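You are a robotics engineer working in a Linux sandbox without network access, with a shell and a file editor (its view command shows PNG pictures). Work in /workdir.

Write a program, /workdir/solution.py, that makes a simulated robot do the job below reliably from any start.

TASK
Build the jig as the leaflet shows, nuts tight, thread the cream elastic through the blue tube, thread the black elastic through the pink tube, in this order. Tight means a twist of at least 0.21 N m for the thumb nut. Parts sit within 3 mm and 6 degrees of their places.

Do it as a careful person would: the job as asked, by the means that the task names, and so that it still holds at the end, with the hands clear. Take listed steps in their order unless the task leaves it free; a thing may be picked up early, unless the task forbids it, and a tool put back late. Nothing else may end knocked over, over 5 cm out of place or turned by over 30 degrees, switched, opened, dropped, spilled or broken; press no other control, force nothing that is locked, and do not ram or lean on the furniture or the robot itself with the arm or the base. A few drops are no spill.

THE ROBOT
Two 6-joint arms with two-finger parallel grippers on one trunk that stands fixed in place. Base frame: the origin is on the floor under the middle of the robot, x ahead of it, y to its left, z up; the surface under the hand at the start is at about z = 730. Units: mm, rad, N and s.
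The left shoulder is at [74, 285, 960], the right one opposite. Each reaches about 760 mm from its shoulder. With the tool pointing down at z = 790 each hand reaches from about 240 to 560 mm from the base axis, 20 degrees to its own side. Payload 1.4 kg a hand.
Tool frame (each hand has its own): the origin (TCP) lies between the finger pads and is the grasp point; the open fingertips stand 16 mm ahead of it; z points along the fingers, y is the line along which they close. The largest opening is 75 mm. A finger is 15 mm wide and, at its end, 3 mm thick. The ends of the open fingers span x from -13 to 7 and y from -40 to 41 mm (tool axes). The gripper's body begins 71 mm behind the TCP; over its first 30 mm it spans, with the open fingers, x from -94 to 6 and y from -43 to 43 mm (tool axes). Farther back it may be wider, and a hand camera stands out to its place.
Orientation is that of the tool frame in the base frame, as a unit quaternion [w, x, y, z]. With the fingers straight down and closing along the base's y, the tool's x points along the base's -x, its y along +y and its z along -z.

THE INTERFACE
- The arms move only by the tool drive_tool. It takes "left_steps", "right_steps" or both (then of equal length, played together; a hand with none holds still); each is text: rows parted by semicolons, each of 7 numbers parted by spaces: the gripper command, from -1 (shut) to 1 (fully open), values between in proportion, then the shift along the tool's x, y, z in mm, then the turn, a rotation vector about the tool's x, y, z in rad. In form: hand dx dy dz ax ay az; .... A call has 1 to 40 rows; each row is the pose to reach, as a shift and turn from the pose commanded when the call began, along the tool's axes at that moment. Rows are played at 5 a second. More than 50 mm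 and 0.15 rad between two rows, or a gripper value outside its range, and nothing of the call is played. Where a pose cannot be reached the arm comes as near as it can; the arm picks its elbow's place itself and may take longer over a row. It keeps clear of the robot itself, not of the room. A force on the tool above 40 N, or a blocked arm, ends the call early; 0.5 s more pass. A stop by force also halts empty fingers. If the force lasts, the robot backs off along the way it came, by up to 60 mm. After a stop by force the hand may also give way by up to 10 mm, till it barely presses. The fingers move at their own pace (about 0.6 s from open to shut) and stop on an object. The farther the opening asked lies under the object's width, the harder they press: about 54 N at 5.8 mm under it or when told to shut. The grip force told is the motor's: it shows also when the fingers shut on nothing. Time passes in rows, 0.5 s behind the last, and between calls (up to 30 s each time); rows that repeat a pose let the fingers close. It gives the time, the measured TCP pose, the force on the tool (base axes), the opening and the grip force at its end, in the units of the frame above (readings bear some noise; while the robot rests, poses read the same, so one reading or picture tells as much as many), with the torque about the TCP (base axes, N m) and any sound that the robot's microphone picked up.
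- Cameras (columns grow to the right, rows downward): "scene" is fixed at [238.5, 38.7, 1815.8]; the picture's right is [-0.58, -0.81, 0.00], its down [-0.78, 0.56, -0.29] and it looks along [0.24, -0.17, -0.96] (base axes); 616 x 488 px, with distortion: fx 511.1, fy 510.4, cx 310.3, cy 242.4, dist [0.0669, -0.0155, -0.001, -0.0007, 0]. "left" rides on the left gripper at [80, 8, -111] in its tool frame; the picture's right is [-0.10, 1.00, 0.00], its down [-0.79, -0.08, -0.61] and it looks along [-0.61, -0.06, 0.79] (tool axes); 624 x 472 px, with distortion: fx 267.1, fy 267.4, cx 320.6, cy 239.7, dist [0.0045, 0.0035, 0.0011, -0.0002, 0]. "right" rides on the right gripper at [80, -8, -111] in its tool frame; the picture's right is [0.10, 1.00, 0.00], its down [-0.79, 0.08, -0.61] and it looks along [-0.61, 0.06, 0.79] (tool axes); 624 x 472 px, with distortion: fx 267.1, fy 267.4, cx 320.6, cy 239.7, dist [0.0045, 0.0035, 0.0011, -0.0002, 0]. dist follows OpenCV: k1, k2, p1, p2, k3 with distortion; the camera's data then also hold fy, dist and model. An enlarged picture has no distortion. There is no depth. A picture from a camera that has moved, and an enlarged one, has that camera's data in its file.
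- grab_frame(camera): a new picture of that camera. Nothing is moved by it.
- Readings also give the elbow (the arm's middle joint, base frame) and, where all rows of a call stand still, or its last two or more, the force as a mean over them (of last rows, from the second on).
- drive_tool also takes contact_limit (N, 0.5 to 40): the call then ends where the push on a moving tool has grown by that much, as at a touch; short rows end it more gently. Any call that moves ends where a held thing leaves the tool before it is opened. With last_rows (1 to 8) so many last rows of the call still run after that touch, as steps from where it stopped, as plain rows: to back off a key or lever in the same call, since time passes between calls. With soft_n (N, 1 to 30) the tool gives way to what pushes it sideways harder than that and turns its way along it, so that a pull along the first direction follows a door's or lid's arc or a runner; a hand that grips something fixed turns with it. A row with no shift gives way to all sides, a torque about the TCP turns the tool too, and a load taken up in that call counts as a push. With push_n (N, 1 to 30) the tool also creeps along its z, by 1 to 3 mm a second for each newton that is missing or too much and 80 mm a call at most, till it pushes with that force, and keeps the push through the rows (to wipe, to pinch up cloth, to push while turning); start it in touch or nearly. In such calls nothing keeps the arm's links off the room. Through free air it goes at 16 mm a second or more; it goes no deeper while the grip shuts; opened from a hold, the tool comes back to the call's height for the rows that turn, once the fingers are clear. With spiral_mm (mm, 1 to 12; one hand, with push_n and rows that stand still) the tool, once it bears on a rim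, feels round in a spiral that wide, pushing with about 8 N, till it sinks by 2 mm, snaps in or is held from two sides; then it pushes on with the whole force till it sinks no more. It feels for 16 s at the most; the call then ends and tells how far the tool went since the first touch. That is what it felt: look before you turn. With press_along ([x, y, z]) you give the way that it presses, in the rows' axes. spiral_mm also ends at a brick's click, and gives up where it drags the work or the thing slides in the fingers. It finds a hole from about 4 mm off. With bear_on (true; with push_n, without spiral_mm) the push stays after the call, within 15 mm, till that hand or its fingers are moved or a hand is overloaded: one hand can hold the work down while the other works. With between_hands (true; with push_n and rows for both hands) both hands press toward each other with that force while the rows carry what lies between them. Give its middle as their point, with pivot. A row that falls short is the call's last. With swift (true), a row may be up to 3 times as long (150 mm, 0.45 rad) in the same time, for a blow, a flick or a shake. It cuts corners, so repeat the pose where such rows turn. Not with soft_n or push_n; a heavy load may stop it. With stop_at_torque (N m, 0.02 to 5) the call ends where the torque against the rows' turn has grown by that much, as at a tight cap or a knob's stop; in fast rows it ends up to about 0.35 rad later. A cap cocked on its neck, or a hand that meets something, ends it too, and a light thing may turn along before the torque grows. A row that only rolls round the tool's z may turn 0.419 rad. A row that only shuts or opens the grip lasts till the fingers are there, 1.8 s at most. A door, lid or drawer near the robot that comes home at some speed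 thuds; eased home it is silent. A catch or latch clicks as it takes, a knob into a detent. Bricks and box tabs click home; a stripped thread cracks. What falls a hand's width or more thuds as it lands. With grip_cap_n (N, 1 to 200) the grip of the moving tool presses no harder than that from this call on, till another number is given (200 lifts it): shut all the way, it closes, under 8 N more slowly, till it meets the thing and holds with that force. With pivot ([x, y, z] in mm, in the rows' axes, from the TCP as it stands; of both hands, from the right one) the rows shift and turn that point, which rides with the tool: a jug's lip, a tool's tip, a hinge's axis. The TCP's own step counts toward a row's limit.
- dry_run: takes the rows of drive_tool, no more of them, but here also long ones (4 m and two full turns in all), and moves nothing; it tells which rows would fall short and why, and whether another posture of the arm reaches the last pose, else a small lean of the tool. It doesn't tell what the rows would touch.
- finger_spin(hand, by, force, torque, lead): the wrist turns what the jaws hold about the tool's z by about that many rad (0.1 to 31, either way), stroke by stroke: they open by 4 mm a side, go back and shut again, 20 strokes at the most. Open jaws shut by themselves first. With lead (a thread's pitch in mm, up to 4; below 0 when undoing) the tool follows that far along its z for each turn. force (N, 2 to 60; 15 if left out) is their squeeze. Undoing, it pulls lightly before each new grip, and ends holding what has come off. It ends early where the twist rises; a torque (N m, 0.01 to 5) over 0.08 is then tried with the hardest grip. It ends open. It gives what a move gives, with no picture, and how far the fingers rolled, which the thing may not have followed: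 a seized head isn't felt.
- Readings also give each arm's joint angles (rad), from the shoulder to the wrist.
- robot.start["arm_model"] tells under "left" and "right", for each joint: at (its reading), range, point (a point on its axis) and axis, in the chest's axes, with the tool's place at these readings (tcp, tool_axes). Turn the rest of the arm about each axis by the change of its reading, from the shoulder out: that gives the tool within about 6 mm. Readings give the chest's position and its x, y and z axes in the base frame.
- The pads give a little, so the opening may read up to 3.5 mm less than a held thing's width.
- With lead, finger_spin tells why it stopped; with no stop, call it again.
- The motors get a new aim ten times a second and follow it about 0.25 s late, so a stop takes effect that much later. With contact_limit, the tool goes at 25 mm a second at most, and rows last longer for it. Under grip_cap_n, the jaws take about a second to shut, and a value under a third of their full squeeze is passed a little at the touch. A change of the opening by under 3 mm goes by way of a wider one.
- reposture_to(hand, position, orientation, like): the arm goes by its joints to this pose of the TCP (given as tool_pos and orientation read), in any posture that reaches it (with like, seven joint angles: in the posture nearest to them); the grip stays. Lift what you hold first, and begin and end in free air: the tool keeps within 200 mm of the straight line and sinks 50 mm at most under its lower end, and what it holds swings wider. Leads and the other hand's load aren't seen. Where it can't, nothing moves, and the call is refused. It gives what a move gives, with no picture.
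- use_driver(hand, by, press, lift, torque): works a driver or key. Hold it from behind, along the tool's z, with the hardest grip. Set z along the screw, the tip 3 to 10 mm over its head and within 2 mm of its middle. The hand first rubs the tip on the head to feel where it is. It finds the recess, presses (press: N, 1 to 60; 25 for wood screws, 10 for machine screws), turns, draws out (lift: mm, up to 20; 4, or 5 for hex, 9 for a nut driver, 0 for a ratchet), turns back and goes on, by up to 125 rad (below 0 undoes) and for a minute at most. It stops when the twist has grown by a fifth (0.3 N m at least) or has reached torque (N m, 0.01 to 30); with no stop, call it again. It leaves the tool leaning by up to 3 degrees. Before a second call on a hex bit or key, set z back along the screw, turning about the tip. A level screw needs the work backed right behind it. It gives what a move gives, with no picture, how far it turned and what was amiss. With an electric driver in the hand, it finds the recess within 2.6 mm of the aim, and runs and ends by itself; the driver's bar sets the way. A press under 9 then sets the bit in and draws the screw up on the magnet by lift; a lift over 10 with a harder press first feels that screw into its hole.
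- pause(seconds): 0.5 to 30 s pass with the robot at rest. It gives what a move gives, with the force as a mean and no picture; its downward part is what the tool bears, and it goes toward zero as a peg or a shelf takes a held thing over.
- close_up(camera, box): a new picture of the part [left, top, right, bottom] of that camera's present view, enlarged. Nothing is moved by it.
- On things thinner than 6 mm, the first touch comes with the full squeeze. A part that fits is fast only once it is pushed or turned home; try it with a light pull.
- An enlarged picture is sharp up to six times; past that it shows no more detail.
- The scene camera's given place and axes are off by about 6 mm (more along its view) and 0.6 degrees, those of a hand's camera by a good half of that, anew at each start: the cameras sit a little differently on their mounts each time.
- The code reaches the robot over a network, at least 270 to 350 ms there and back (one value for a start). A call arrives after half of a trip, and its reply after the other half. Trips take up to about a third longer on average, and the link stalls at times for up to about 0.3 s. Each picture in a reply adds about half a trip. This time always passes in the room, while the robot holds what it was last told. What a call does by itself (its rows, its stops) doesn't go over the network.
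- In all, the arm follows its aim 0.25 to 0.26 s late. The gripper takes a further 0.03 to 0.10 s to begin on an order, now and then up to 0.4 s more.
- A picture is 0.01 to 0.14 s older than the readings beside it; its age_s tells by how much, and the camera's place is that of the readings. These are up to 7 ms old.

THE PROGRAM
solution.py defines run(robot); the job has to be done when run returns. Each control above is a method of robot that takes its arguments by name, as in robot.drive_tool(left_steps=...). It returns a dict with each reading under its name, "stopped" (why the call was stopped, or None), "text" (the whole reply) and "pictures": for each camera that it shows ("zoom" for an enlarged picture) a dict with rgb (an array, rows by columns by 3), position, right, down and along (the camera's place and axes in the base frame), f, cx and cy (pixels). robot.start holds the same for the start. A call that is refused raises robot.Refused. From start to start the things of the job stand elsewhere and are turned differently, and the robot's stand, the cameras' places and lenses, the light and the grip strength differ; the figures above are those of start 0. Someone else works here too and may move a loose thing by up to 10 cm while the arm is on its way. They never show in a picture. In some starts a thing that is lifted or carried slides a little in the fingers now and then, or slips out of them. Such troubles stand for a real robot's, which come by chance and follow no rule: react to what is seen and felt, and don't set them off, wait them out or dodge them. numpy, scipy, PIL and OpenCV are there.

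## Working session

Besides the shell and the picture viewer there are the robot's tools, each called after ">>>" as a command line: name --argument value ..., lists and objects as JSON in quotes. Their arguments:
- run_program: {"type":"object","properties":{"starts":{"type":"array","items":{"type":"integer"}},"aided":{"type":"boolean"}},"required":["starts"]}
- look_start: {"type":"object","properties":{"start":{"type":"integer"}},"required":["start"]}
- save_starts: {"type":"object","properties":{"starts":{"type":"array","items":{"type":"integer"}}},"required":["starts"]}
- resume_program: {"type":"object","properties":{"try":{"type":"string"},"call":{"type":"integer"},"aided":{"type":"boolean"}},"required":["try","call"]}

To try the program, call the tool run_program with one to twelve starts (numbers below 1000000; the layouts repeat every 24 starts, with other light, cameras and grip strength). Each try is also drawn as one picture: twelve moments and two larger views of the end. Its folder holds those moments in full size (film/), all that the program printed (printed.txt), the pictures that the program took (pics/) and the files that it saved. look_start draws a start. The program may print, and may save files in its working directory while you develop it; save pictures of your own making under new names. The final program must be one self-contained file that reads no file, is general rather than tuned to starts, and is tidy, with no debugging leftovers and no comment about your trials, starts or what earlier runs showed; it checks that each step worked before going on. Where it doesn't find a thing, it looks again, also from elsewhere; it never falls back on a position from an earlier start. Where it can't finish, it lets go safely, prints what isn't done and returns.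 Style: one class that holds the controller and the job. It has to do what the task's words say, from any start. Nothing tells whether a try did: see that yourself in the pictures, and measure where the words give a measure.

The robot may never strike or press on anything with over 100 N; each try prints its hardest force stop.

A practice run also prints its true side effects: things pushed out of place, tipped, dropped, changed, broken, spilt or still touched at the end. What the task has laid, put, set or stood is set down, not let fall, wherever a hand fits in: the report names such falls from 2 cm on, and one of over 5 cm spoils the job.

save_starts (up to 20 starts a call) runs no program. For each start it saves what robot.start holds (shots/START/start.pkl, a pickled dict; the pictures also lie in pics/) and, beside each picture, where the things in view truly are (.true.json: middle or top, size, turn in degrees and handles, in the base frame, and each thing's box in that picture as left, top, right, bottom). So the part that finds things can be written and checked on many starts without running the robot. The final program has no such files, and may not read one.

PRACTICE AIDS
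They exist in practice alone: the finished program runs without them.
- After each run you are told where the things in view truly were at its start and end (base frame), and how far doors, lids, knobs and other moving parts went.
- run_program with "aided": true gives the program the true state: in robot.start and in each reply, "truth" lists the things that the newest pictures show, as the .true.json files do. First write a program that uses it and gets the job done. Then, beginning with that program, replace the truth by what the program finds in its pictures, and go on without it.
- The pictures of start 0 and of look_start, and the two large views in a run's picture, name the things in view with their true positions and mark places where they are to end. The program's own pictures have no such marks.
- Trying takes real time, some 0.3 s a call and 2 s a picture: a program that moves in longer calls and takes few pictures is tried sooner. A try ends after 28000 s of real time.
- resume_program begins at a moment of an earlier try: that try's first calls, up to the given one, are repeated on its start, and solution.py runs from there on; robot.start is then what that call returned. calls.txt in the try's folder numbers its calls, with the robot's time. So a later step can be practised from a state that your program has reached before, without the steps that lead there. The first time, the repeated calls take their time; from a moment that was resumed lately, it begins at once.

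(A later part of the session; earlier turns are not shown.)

View /workdir/tmp/m.png

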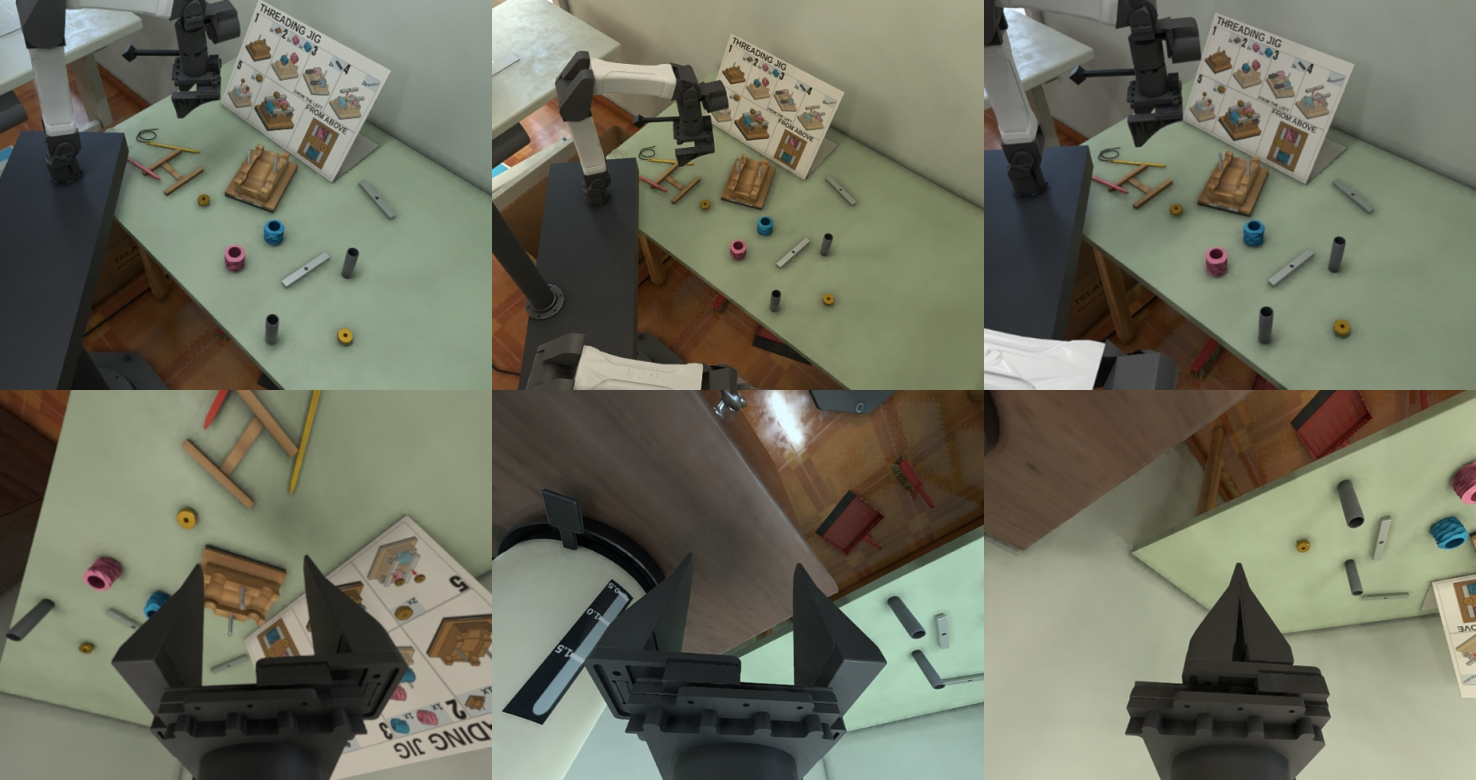

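```bash
cd /workdir; ls; wc -l dev/*.py; cat build.sh
```

```text
build.sh
dev
pics
runs
shots
solution.py
start0
tmp
    65 dev/arm.py
    12 dev/at.py
    81 dev/basic.py
   385 dev/build.py
    83 dev/calib.py
   162 dev/calib_job.py
    14 dev/calls.py
    26 dev/consts.py
     9 dev/crop.py
   243 dev/detect.py
    22 dev/e1.py
    31 dev/e2.py
    32 dev/e3.py
    34 dev/e4.py
    31 dev/e5.py
    37 dev/e6.py
     4 dev/ed.py
    19 dev/evaldet.py
    21 dev/final.py
   308 dev/job.py
   144 dev/kin.py
    12 dev/lint.py
    33 dev/load.py
    59 dev/main.py
     9 dev/mont.py
    26 dev/off.py
   443 dev/pick.py
     6 dev/pics.py
    67 dev/plan.py
    43 dev/script.py
     6 dev/script_main.py
   218 dev/shapes.py
    17 dev/show.py
     9 dev/strip.py
    14 dev/sum.py
   323 dev/thread.py
   155 dev/trace.py
   287 dev/vision.py
  3490 total
#!/bin/sh
cd /workdir/dev
PARTS="kin.py shapes.py vision.py detect.py calib.py consts.py arm.py plan.py job.py calib_job.py"
for f in pick.py build.py thread.py main.py; do [ -f $f ] && PARTS="$PARTS $f"; done
if [ "$1" = final ]; then cat $PARTS > ../solution.py; python3 strip.py; else cat $PARTS trace.py script.py > ../solution.py; fi
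python3 -c "import ast;ast.parse(open('/workdir/solution.py').read())" && (python3 -m pyflakes ../solution.py 2>/dev/null | grep -v redefin | head; true)
```

```bash
cd /workdir/dev; cat consts.py; cat arm.py
```

```text
KIT = {"blue": 1, "pink": 1, "pipe": 2, "bar": 2, "nut": 2}
NAMES = {"blue": "blue tube", "pink": "pink tube", "pipe": "guide pipe", "bar": "clamp bar", "nut": "thumb nut",
         "red": "cream elastic's bodkin", "yellow": "black elastic's bodkin"}
BODKINS = ("red", "yellow")
GRIPPED = {"blue": 44, "pink": 44, "pipe": 25, "bar": 12, "nut": 16, "red": 4.5, "yellow": 4.5}
# Posts that the table is seen from: outward, reach, height, tilt.
SCAN = {"right": [(0.45, 270, 990, 0.03), (0.45, 400, 1000, -0.3), (-0.2, 400, 1000, -0.3), (-0.45, 280, 990, 0.03)],
        "left": [(0.0, 280, 990, 0.0), (-0.3, 400, 990, -0.35), (-0.65, 300, 990, 0.0)]}
SCAN_SHIFTS = ((0, 0), (-0.13, 0), (0.13, 25), (-0.13, -25), (0.13, -25), (-0.13, 25))
# Places that the base is seen from: side and tilt (degrees), lean, distance.
CALIBRATION = {"right": [(180, -45, 0, 320), (100, -10, -0.45, 300), (100, 25, -0.35, 300), (180, -22, 0, 300),
                         (260, -10, 0.45, 300), (260, 25, 0.35, 300)],
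               "left": [(140, -22, -0.35, 300), (100, -35, -0.35, 300), (240, -10, 0.7, 300), (200, -58, 0.35, 310),
                        (240, -58, 0.1, 320), (120, -20, -0.7, 460), (240, -50, 0.7, 520), (235, -58, 0.7, 440)]}
LEEWAYS = sorted(np.mgrid[-20:21:20, -30:21:10, -0.4:0.41:0.2, -40:121:40].reshape(4, -1).T,
                 key=lambda v: np.linalg.norm(v / [25, 12, 0.4, 50]))
BAR_TURNS = (-0.12, 0.12, -0.25, 0.25, -0.4, 0.4)
TUBE_LEAN = 0.22
TIGHT = 0.33  # N m as read, which holds up to 0.1 N m of the wrist's own friction
# How far a fitted part may be off its seat: spread of the fit, and shifts along its own z to begin from.
SEAT_SEARCH = {"blue": ([1.5, 1.5, 2, 0.03, 0.03, 1e-3], (0,)), "pink": ([1.5, 1.5, 2, 0.03, 0.03, 1e-3], (0,)),
               "pipe": ([0.8, 0.8, 2, 0.01, 0.01, 1e-3], (0, 3, -3, -6, -9, -12, -15)),
               "bar": ([0.8, 0.8, 1.5, 0.02, 0.02, 0.1], (0, -3, -7, -12, -18)),
               "nut": ([0.3, 0.3, 1.2, 0.005, 0.005, 1e-3], (0, 2.5, 5, 7.5))}


# ---------------------------------------------------------------- the controller and the job

# For each joint: how far friction holds it back either way, how far it jumps when it breaks free,
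# and the side from which it is brought to rest.
BAND = np.array([[-6, -24, -13, -11, -8, -10], [5, 13, 13, 11, 8, 10]]) / 1e3
JUMP = np.array([2.5, 4.0, 3.5, 2.5, 2.5, 2.5]) / 1e3
BACK_OFF = np.array([25, -55, -40, 50, 45, 50]) / 1e3
SHOULDER, ROLL = 1, 5
OTHER = {"right": "left", "left": "right"}
GRID = np.stack(np.meshgrid(np.arange(120, 860, 5.0), np.arange(-800, 400, 5.0), [TABLE], indexing="ij"), -1)[:, :, 0]


class Trouble(Exception):
    """A step didn't work out."""


class Part:
    """A loose part: its kind, its pose as last seen, and its place in the jig once it sits there."""

    def __init__(self, kind, T):
        self.kind, self.shape, self.T, self.seat = kind, SHAPES[kind], T, None

    @property
    def upright(self):
        return abs(self.T[2, 2]) > 0.7

    def points(self, T=None):
        return apply(self.T if T is None else T, self.shape.cloud)


def between(A, B, t):
    return pose(A[:3, :3] @ rot(t * rotvec(A[:3, :3].T @ B[:3, :3])), A[:3, 3] + t * (B[:3, 3] - A[:3, 3]))


def gap(A, B):
    """Distance and angle between two poses."""
    cos = (np.trace(A[:3, :3].T @ B[:3, :3]) - 1) / 2
    return np.linalg.norm(A[:3, 3] - B[:3, 3]), np.arccos(np.clip(cos, -1, 1))


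def straight(A, B, step=20.0):
    """Poses on the way from A (left out) to B."""
    far, turn = gap(A, B)
    n = int(max(far / step, turn / 0.12)) + 1
    return [between(A, B, (i + 1) / n) for i in range(n)]


def bearing(hand, point):
    """Azimuth and level distance of a point from the hand's shoulder."""
    v = (point - shoulder(hand))[:2]
    return azimuth(v), np.linalg.norm(v)


def post(hand, outward, reach, height, tilt=0.0):
    """A pose in the arm's own plane, the camera toward the robot; outward is away from the other arm."""
    a = -SIDE[hand] * outward
    return pose(hand_frame(a + np.pi, tilt), shoulder(hand) * [1, 1, 0] + reach * heading(a) + height * UP)


def look_pose(hand, target, side, tilt, distance, lean=0.0):
    """A pose from which the camera sees the target well clear of the fingers."""
    R = hand_frame(side, tilt) @ rx(lean)
    return pose(R, target - R @ ([80, -8 * SIDE[hand], -111] + distance * unit([-0.225, 0.02 * SIDE[hand], 1.087])))
```

```bash
cd /workdir/dev; cat kin.py plan.py job.py
```

```text
"""Builds the threading jig and threads both elastics.

The right arm finds the parts with its hand camera, slides the base within reach of both arms, lays in the tubes
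(blue at the FRONT label), slides the guide pipes through them, sets the bars and thumb nuts on the studs and
tightens the nuts. The left arm then pushes each bodkin into its pipe, and the right arm draws it through.
Parts are located by fitting their edges to the pictures, and each sight of the base corrects the arm's readings.

Units are mm and rad. Poses are 4 x 4 matrices, in the robot's base frame unless told otherwise.
"""
import copy

import cv2
import numpy as np
from scipy.optimize import least_squares
from scipy.spatial import cKDTree
from scipy.spatial.transform import Rotation

# ---------------------------------------------------------------- geometry and the arms' kinematics

TABLE = 730.0
UP = np.array([0.0, 0.0, 1.0])
SIDE = {"right": 1.0, "left": -1.0}
JOINT_LO = np.array([-2.583, -1.535, 0.035, -1.535, 0.035, -2.059])
JOINT_HI = np.array([3.019, 2.059, 3.054, 1.535, 3.106, 2.059])
TOOL_AT_ZERO = np.array([[0.0, 0.0, 1.0], [0.0, 1.0, 0.0], [-1.0, 0.0, 0.0]])
UPPER, FORE, FORE_BEND = 264.0, np.hypot(245.0, 60.0), np.arctan2(60.0, 245.0)
WRIST_TO_TCP = np.array([44.0, 0.0, 166.3])


def unit(v):
    v = np.asarray(v, float)
    return v / np.linalg.norm(v)


def rot(v):
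    return cv2.Rodrigues(np.asarray(v, float))[0]


def rotvec(R):
    return Rotation.from_matrix(R).as_rotvec()


def rx(a):
    c, s = np.cos(a), np.sin(a)
    return np.array([[1, 0, 0], [0, c, -s], [0, s, c]])


def ry(a):
    c, s = np.cos(a), np.sin(a)
    return np.array([[c, 0, s], [0, 1, 0], [-s, 0, c]])


def rz(a):
    c, s = np.cos(a), np.sin(a)
    return np.array([[c, -s, 0], [s, c, 0], [0, 0, 1]])


def pose(R=None, p=(0, 0, 0)):
    T = np.eye(4)
    if R is not None:
        T[:3, :3] = R
    T[:3, 3] = p
    return T


def moved(T, shift):
    return pose(T[:3, :3], T[:3, 3] + shift)


def inv(T):
    return pose(T[:3, :3].T, -T[:3, :3].T @ T[:3, 3])


def apply(T, pts):
    return np.asarray(pts, float) @ T[:3, :3].T + T[:3, 3]


def wrap(a, period=2 * np.pi):
    return (a + period / 2) % period - period / 2


def azimuth(v):
    return np.arctan2(v[1], v[0])


def heading(a):
    return np.array([np.cos(a), np.sin(a), 0.0])


def hand_frame(camera_side, tilt=0.0):
    """Fingers down, the camera toward the azimuth camera_side; tilt swings the tips that way."""
    return rz(camera_side) @ ry(-tilt) @ np.diag([1.0, -1.0, -1.0])


def shoulder(hand):
    return np.array([60.0, -300.0 * SIDE[hand], 960.0])


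def forward(hand, q):
    s = SIDE[hand]
    fore, pitch = q[1] + q[2] - np.pi / 2 - FORE_BEND, q[1] + q[2] + q[3] - np.pi / 2
    out = 20 + UPPER * np.sin(q[1]) + FORE * np.cos(fore) + 74 * np.cos(pitch)
    high = UPPER * np.cos(q[1]) - FORE * np.sin(fore) - 74 * np.sin(pitch)
    yaw = rz(s * q[0])
    R = yaw @ ry(pitch) @ rz(-s * (q[4] - np.pi / 2)) @ rx(s * q[5]) @ TOOL_AT_ZERO
    return pose(R, shoulder(hand) + yaw @ [out, 0, high] + R @ WRIST_TO_TCP)


def inverse(hand, T):
    """Joint angles with the elbow up, or None beyond the arm's length; ranges aren't checked."""
    s = SIDE[hand]
    w = T[:3, 3] - T[:3, :3] @ WRIST_TO_TCP - shoulder(hand)
    yaw = np.arctan2(w[1], w[0])
    M = rz(-yaw) @ T[:3, :3] @ TOOL_AT_ZERO.T
    pitch, swing = np.arctan2(-M[2, 0], M[0, 0]), np.arcsin(np.clip(M[1, 0], -1, 1))
    roll = np.arctan2(-M[1, 2], M[1, 1])
    out, high = np.hypot(w[0], w[1]) - 20 - 74 * np.cos(pitch), w[2] + 74 * np.sin(pitch)
    d = np.hypot(out, high)
    if not 60 < d < UPPER + FORE:
        return None
    q2 = np.arctan2(out, high) - np.arccos((UPPER ** 2 + d * d - FORE ** 2) / (2 * UPPER * d))
    q3 = np.arccos((d * d - UPPER ** 2 - FORE ** 2) / (2 * UPPER * FORE)) + FORE_BEND
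    return np.array([s * yaw, q2, q3, pitch + np.pi / 2 - q2 - q3, np.pi / 2 - s * swing, s * roll])


def slack(hand, T):
    """How far (rad) the nearest joint stays from its end; below zero the pose is out of reach."""
    q = inverse(hand, T)
    if q is None:
        return -1.0
    return min((q - JOINT_LO).min(), (JOINT_HI - q).min(), q[2] - FORE_BEND - 0.2)


def body_distance(hand, T, points):
    """How far the hand at T, given by its outer points, stays from the arms' platform, its shoulder and upper arm."""
    q, S = inverse(hand, T), shoulder(hand)
    if q is None:
        return np.inf
    x, y, z = points.T
    platform = np.max([x - 174, np.abs(y) - 435, z - 856, 790 - z], 0)
    column = np.maximum(np.hypot(x - S[0], y - S[1]) - 55, z - 980)
    local, upper = (points - S) @ rz(SIDE[hand] * q[0]) - [20, 0, 0], np.array([np.sin(q[1]), 0, np.cos(q[1])])
    arm = np.linalg.norm(local - np.clip(local @ upper, 0, UPPER)[:, None] * upper, axis=1) - 42
    return min(platform.min(), column.min(), arm.min(), np.linalg.norm(apply(T, -WRIST_TO_TCP) - S) - 138)


def level(T, like):
    """T with no more tilt than like has."""
    return pose(rz(rotvec(T[:3, :3] @ like[:3, :3].T)[2]) @ like[:3, :3], T[:3, 3])


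def facing(T, G, kind):
    """The same pose of a symmetric part, told so that its y is the closing line and its length leads to the camera."""
    R = G[:3, :3].T @ T[:3, :3]
    if kind in BODKINS:
        return T
    if kind == "bar":
        return T @ pose(max([np.eye(3), rx(np.pi), ry(np.pi), rz(np.pi)], key=lambda C: np.trace((R @ C)[:2, :2])))
    flip = rx(np.pi) if kind != "nut" and R[0, 2] < 0 else np.eye(3)
    return T @ pose(flip @ rz(np.arctan2(-(R @ flip)[1, 0], (R @ flip)[1, 1])))


def squared(grip, kind):
    """The pose in the hand that the flat pads force on a part: centred, its long axis across the closing line."""
    long = 0 if kind in ("bar", *BODKINS) else 2
    axis = grip[:3, long]
    flat = unit(axis * [1, 0, 1])
    turn = rot(np.cross(axis, flat) / np.sinc(np.arccos(np.clip(axis @ flat, -1, 1)) / np.pi))
    pad = np.array([0, 0, 10.0])
    return pose(turn @ grip[:3, :3], (pad + turn @ (grip[:3, 3] - pad)) * [1, 0, 1])


FOOTPRINT = np.array([(x, y, 0) for x in np.linspace(-65, 65, 9) for y in np.linspace(-80, 80, 11)])


def in_the_way(cloud, way):
    """Whether the base, at any of these poses, comes near the points."""
    return any((np.abs(apply(inv(B), cloud)[:, :2]) < [65 + 24, 80 + 24]).all(1).any() for B in way)


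def drag_path(A, B):
    """The base's poses from A to B; it turns mostly toward the end."""
    n = len(straight(A, B, 15))
    return [pose(between(A, B, t ** 1.5)[:3, :3], between(A, B, t)[:3, 3]) for t in np.arange(1, n + 1) / n]


def exit_side(B):
    """Azimuth, in the base's own axes, of the pipes' end that is toward the right arm."""
    return 0.0 if B[1, 0] < 0 else np.pi


def robot_side(B):
    """Azimuth, in the base's own axes, of its long side's direction that is toward the robot."""
    return np.pi / 2 * np.sign(B[:2, 1] @ (shoulder("right") - B[:3, 3])[:2])


def lane_seat(y, side=0.0, lean=0.0):
    """A tube's or pipe's pose in the base, its axis toward side, rolled away from the studs by lean."""
    return pose(rx(-np.sign(y) * lean) @ hand_frame(side, np.pi / 2), [0, y, AXIS_Z])


def tube_poses(y, side):
    """The hand's usual poses, in the base's axes, when it lays a tube."""
    T = lane_seat(y, side, TUBE_LEAN) @ pose(ry(np.radians(-55)), [10, 0, 0])
    return [T, moved(T, 55 * UP)]


def pipe_poses(y):
    """The hand's usual poses, in the base's axes, when it slides a pipe in."""
    return [pose(hand_frame(0, tilt), [x, y, z]) for x, z, tilt in
            ((-120, 80, 0.44), (-118, 66, 0.44), (-88, 66, 0.44), (-57, 66, 0.44), (-85, 100, 0), (-50, 54, 0))]


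class Job:
    """The controller of both arms, and the job. A step raises Trouble where its check fails, and is begun again."""

    def __init__(self, robot):
        self.robot, self.reply = robot, robot.start
        self.lens = {h: {k: robot.start["pictures"][h][k] for k in ("f", "cx", "cy")} for h in SIDE}
        self.cal = Calibration({h: inv(self.reading(h)) @ camera_pose(robot.start["pictures"][h]) for h in SIDE})
        self.aim = {h: self.joints(h) for h in SIDE}
        self.lag = {h: np.zeros(6) for h in SIDE}
        self.opening = {h: 75.0 for h in SIDE}
        self.tint = {h: None for h in SIDE}
        self.calibrated = {h: False for h in SIDE}
        self.held = {h: None for h in SIDE}
        self.in_hand = {h: None for h in SIDE}
        self.parts, self.base_known, self.front_known, self.rounds, self.site = [], False, False, 0, None
        self.room = np.full(GRID.shape[:2], 1e3)
        self.free = {h: np.zeros(GRID.shape[:2], bool) for h in SIDE}
        self.fixtures = {h: np.zeros((0, 3)) for h in SIDE}
        self.rack = np.zeros(GRID.shape[:2], bool)
        self.fed, self.laid = set(), []

    # ------------------------------------------------------------ readings

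    def reading(self, hand):
        w, x, y, z = self.reply[hand + "_orientation"]
        return pose(Rotation.from_quat([x, y, z, w]).as_matrix(), self.reply[hand + "_tool_pos"])

    def joints(self, hand):
        q = inverse(hand, self.reading(hand))
        return np.delete(self.reply[hand + "_joint angles"], 2) if q is None else q

    def tool(self, hand):
        return self.cal.tool(hand, self.joints(hand))

    def width(self, hand):
        return self.reply[hand + "_width"]

    # ------------------------------------------------------------ moving

    def play(self, hand, aims, hold=2, step=46.0, **options):
        """Send the motors through these joint aims. False where the rows were cut short."""
        poses, last = [], self.aim[hand]
        for aim in aims:
            far, turn = gap(forward(hand, last), forward(hand, aim))
            n = int(max(far / step, turn / 0.135)) + 1
            poses += [last + (aim - last) * (i + 1) / n for i in range(n)]
            last = aim
        poses += [last] * hold
        for first in range(0, len(poses), 40):
            back, chunk = inv(forward(hand, self.aim[hand])), poses[first:first + 40]
            rows = [[self.opening[hand] / 37.5 - 1, *untwist(back @ forward(hand, q))] for q in chunk]
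            text = ";".join(" ".join("%.4f" % v for v in row) for row in rows)
            self.reply = self.robot.drive_tool(**{hand + "_steps": text}, **options)
            self.aim[hand] = chunk[-1]
            if self.reply["stopped"] or "out of reach" in self.reply["text"]:
                self.resync(hand)
                self.check_hold(hand)
                return False
        return True

    def resync(self, hand):
        self.aim[hand], self.lag[hand] = self.joints(hand), np.zeros(6)

    def follow(self, hand, poses, touching=False, **options):
        """Pass through true tool poses, each joint's aim leading by what its friction holds back."""
        q, lag, aims = self.joints(hand), self.lag[hand], []
        for T in poses:
            goal = self.cal.readings(hand, T)
            if goal is None:
                raise Trouble("a pose is out of reach")
            lag, q = np.clip(lag + 20 * (goal - q), *BAND), goal
            aims.append(goal + lag)
        self.lag[hand] = lag
        done = self.play(hand, aims, **options)
        if done and not touching:
            self.aim[hand] = self.aim[hand] + 0.5 * np.clip(self.joints(hand) - q, -0.02, 0.02)
        return done

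    def line(self, hand, T, step=30.0, **options):
        return self.follow(hand, straight(self.tool(hand), T, step), **options)

    def settle(self, hand, T, within=1.0, point=(0, 0, 10), weights=np.eye(3), tries=4, lever=60.0):
        """Trim the pose. Joints stick and jump, so only those are moved that gain more than they scatter."""

        def miss(q):
            now = self.cal.tool(hand, q)
            return np.r_[weights @ (apply(T, point) - apply(now, point)), lever * rotvec(T[:3, :3] @ now[:3, :3].T)]

        for _ in range(tries):
            q, lag = self.joints(hand), self.lag[hand]
            error = miss(q)
            if np.linalg.norm(error[:3]) > 14:
                break
            J = np.column_stack([(error - miss(q + 1e-4 * e)) / 1e-4 for e in np.eye(6)])
            least, choice = max(error @ error - within ** 2, 0), None
            for bits in range(1, 64):
                used = np.array([bits >> i & 1 for i in range(6)], bool)
                change = np.zeros(6)
                change[used] = np.linalg.lstsq(J[:, used], error, rcond=None)[0]
                scatter = JUMP * used * np.where(change * lag > 0, 1.0, 1.3)
                left = np.sum((error - J @ change) ** 2) + np.sum((J * scatter) ** 2) * 0.6
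                if left < least:
                    least, choice = left, change
            if choice is None:
                break
            self.lag[hand] = np.where(choice == 0, lag, np.where(choice > 0, BAND[1], BAND[0]))
            self.play(hand, [self.aim[hand] + choice + 0.85 * (self.lag[hand] - lag)], hold=2)
        return np.linalg.norm(miss(self.joints(hand))[:3])

    def land(self, hand, aim):
        """Come down on this aim with every joint from a set side, as then friction stops them alike each time."""
        self.play(hand, [aim + BACK_OFF, aim + BACK_OFF, aim])
        self.lag[hand] = np.where(BACK_OFF > 0, *BAND)

    def swing(self, hand, joint, point):
        """The way (mm per rad) that a point of the tool takes when this joint alone turns."""
        turned = self.cal.tool(hand, self.joints(hand) + 1e-3 * np.eye(6)[joint])
        return (apply(turned, point) - apply(self.tool(hand), point)) * 1e3

    def nudge(self, hand, joint, change, rows=2):
        """Turn one joint alone: with the others at rest, the tool's way is known."""
        start, lag = self.aim[hand], 0.4 * self.lag[hand]
        lag[joint] = BAND[int(change > 0), joint]
        change, self.lag[hand] = change * np.eye(6)[joint] + lag - self.lag[hand], lag
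        return self.play(hand, [start + change * (i + 1) / rows for i in range(rows)], hold=3)

    def nod(self, hand, depth):
        self.nudge(hand, SHOULDER, -depth / self.swing(hand, SHOULDER, (0, 0, 10))[2])

    def fingers(self, hand, opening, **options):
        self.opening[hand] = float(np.clip(opening, 0, 75))
        self.play(hand, [], hold=2, **options)
        return self.width(hand)

    # ------------------------------------------------------------ finding a way

    def things(self, *skip):
        """Shape and pose of all that is known to lie about."""
        found = [(p.shape, p.T) for p in self.parts if p not in skip and p not in self.held.values()]
        return found + ([(SHAPES["base"], self.cal.base())] if self.base_known and "base" not in skip else [])

    def obstacles(self, hand, *skip):
        other = self.tool(OTHER[hand])
        points = [apply(T, shape.cloud) for shape, T in self.things(*skip)]
        points += [*self.fixtures.values(), apply(other, HAND.cloud[::6]), apply(other, hand_corners(75))]
        return np.vstack(points)

    def clearance(self, hand, T, points, opening=None, floor=TABLE):
        """Least distance of the hand at T, and of what it holds, from the points, the floor and the trunk."""
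        opening = self.width(hand) if opening is None else opening
        corners = apply(T, hand_corners(opening))
        room = min(corners[:, 2].min() - floor, body_distance(hand, T, corners), 40.0)
        local = apply(inv(T), points[np.abs(points - T[:3, 3]).max(1) < 260])
        near = local[(np.abs(local - [0, 0, -90]) < [145, 105, 150]).all(1)]
        if len(near):
            room = min(room, hand_distance(near, opening).min())
        if self.held[hand]:
            shape, grip = self.held[hand].shape, self.in_hand[hand]
            near = apply(inv(grip), local[np.abs(local - grip[:3, 3]).max(1) < shape.radius + 40])
            room = min(room, apply(T @ grip, shape.corners)[:, 2].min() - floor, shape.distance(near).min(initial=40))
        return room

    def slack(self, hand, T):
        q = self.cal.readings(hand, T)
        return -1.0 if q is None else min(slack(hand, T), slack(hand, forward(hand, q)))

    def leeway(self, hand, T):
        """The joints' slack, with 10 mm to the robot's own body counting like 0.1 rad."""
        return min(self.slack(hand, T), body_distance(hand, T, apply(T, hand_corners(50))) / 100)

    def raised(self, hand, T, height):
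        """T lifted till the hand and its load are above that height, and drawn in as far as reach demands."""
        low = apply(T, hand_corners(self.width(hand)))[:, 2].min()
        if self.held[hand]:
            low = min(low, apply(T @ self.in_hand[hand], self.held[hand].shape.corners)[:, 2].min())
        inward = -heading(bearing(hand, T[:3, 3])[0])
        for pull in (0, 20, 45, 80, 120, -30, -60, -100):
            up = moved(T, max(height - low, 0) * UP + pull * inward)
            if self.leeway(hand, up) > 0.03:
                return up
        return T

    def sweep(self, hand, A, B):
        """Poses from A to B with all joints turning evenly."""
        a, b = inverse(hand, A), inverse(hand, B)
        if a is None or b is None:
            return straight(A, B)
        fine = [forward(hand, a + (b - a) * t) for t in np.linspace(0, 1, 9)]
        far, turn = np.max([gap(x, y) for x, y in zip(fine, fine[1:])], 0) * 8
        n = int(max(far / 38, turn / 0.12)) + 1
        return [forward(hand, a + (b - a) * (i + 1) / n) for i in range(n)]

    def route(self, hand, goal):
        """The lowest way to the goal that keeps clear of everything known."""
        start, points = self.tool(hand), self.obstacles(hand)
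        ends = [(T, self.clearance(hand, T, points)) for T in (start, goal)]
        best, best_room = None, -np.inf
        for height in (0, 765, 800, 850, 885, 920, None):
            stops = [self.raised(hand, T, 885 if height is None else height) for T in (start, goal)]
            if height is None:
                midway = bearing(hand, start[:3, 3] / 2 + goal[:3, 3] / 2)[0]
                stops.insert(1, post(hand, -SIDE[hand] * midway, 320, 980))
            path = straight(start, stops[0], 30)
            for A, B in zip(stops, stops[1:]):
                path += self.sweep(hand, A, B)
            path += straight(stops[-1], goal, 30)
            room = np.inf
            for A, B in zip([start] + path, path):
                for T in (between(A, B, 0.5), B):
                    wanted = min([18] + [spare - 1 + 0.12 * gap(T, end)[0] for end, spare in ends])
                    room = min(room, self.clearance(hand, T, points) - wanted, 1e3 * self.slack(hand, T) + 40)
                if room <= best_room:
                    break
            if room > best_room:
                best, best_room = path, room
            if room >= 0:
                break
        if best_room < -12:
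            raise Trouble("no clear way for the " + hand + " arm")
        return [B for A, B in zip([start] + best, best) if max(gap(A, B)) > 1e-3] or [goal]

    def travel(self, hand, goal, **options):
        for _ in range(2):
            if self.follow(hand, self.route(hand, goal), **options):
                return
            self.line(hand, self.raised(hand, self.tool(hand), 860))
        raise Trouble("the " + hand + " arm was stopped on its way")

    def park(self, hand):
        self.travel(hand, post(hand, 0.45, 260, 990), hold=0)

    # ------------------------------------------------------------ looking

    def look(self, hand, points=None, margin=20.0):
        """A picture of the hand's camera, enlarged on the points with that much (mm) around them."""
        lens, size = self.lens[hand], np.array([624.0, 472.0])
        lo, hi = np.zeros(2), size
        if points is not None:
            near = apply(inv(self.cal.camera(hand, self.joints(hand))), np.reshape(points, (-1, 3)))
            depth = np.maximum(near[:, 2:], 40)
            uv, pad = lens["f"] * near[:, :2] / depth + [lens["cx"], lens["cy"]], lens["f"] * margin / depth
            lo, hi = np.clip((uv - pad).min(0), 0, size), np.clip((uv + pad).max(0), 0, size)
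            half = size * np.clip(((hi - lo) / size).max(), 1 / 6, 1) / 2
            middle = np.clip((lo + hi) / 2, half, size - half)
            lo, hi = middle - half, middle + half
        picture = self.robot.close_up(camera=hand, box=[int(round(v)) for v in (*lo, *hi)])["pictures"]["zoom"]
        q = inverse(hand, camera_pose(picture) @ inv(self.cal.given[hand]))
        q = self.joints(hand) if q is None else q
        view = View(picture, hand, q, self.width(hand), self.cal.mount(hand), self.cal.camera(hand, q), self.tint[hand])
        if self.tint[hand] is None:
            self.tint[hand] = view.table
        return view

    def repose(self, view):
        view.cam, view.mount = self.cal.camera(view.hand, view.joints), self.cal.mount(view.hand)

    def viewpoint(self, hand, target, distance, toward=None, steep=0.95):
        """Go where the camera sees the target from about that elevation, and from the azimuth toward."""
        q, points, choices = self.joints(hand), self.obstacles(hand), []
        for side in bearing(hand, target)[0] + np.pi + np.linspace(-1.8, 1.8, 13):
            for tilt in np.radians([-55, -40, -25, -10, 5, 20, 35]):
                for lean in (0, -0.4, 0.4):
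                    T = look_pose(hand, target, side, tilt, distance, lean)
                    goal = inverse(hand, T)
                    if goal is not None:
                        eye = unit(apply(T, [80, 0, -111]) - target)
                        cost = 0.25 * np.abs(goal - q).max() + 2 * abs(np.arcsin(eye[2]) - steep) + 0.3 * abs(lean)
                        if toward is not None:
                            cost += 1.5 * abs(wrap(azimuth(eye) - toward)) * np.cos(steep)
                        choices.append((cost, T))
        for _, T in sorted(choices, key=lambda c: c[0]):
            if self.slack(hand, T) > 0.06 and self.clearance(hand, T, points) > 20:
                return self.travel(hand, T)
        raise Trouble("no place to look from")

    def jig(self):
        """The base's shape with all that sits in it."""
        return SHAPES["base"].carrying([(p.shape, p.seat) for p in self.parts if p.seat is not None])

    def base_in(self, view, doubt=0.0):
        """Take in a sight of the base. Gives its pose as this view has it, or None."""
        others = [(p.shape, p.T) for p in self.parts if p.seat is None and p not in self.held.values()]
        fit = find_base(view, self.jig(), self.cal.base(), doubt, others + self.loads(), self.calibrated[view.hand])
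        if fit.score < 0.5:
            return None
        seen = inv(view.cam) @ fit.T
        if self.cal.see_base(view, fit) > 5:
            self.cal.set_base(fit.T, 10.0)
            self.cal.see_base(view, fit)
        self.repose(view)
        for part in self.parts:
            if part.seat is not None:
                part.T = self.cal.base() @ part.seat
        return view.cam @ seen

    def loads(self):
        return [(self.held[h].shape, self.tool(h) @ self.in_hand[h]) for h in SIDE if self.held[h]]

    def check_hold(self, hand):
        """Raise where the fingers have lost their part."""
        part = self.held[hand]
        if part and self.width(hand) < 0.5 * GRIPPED[part.kind]:
            part.T = self.tool(hand) @ self.in_hand[hand]
            part.T[2, 3] = TABLE + 20
            self.held[hand] = None
            raise Trouble("the " + NAMES[part.kind] + " slipped out of the fingers")
```

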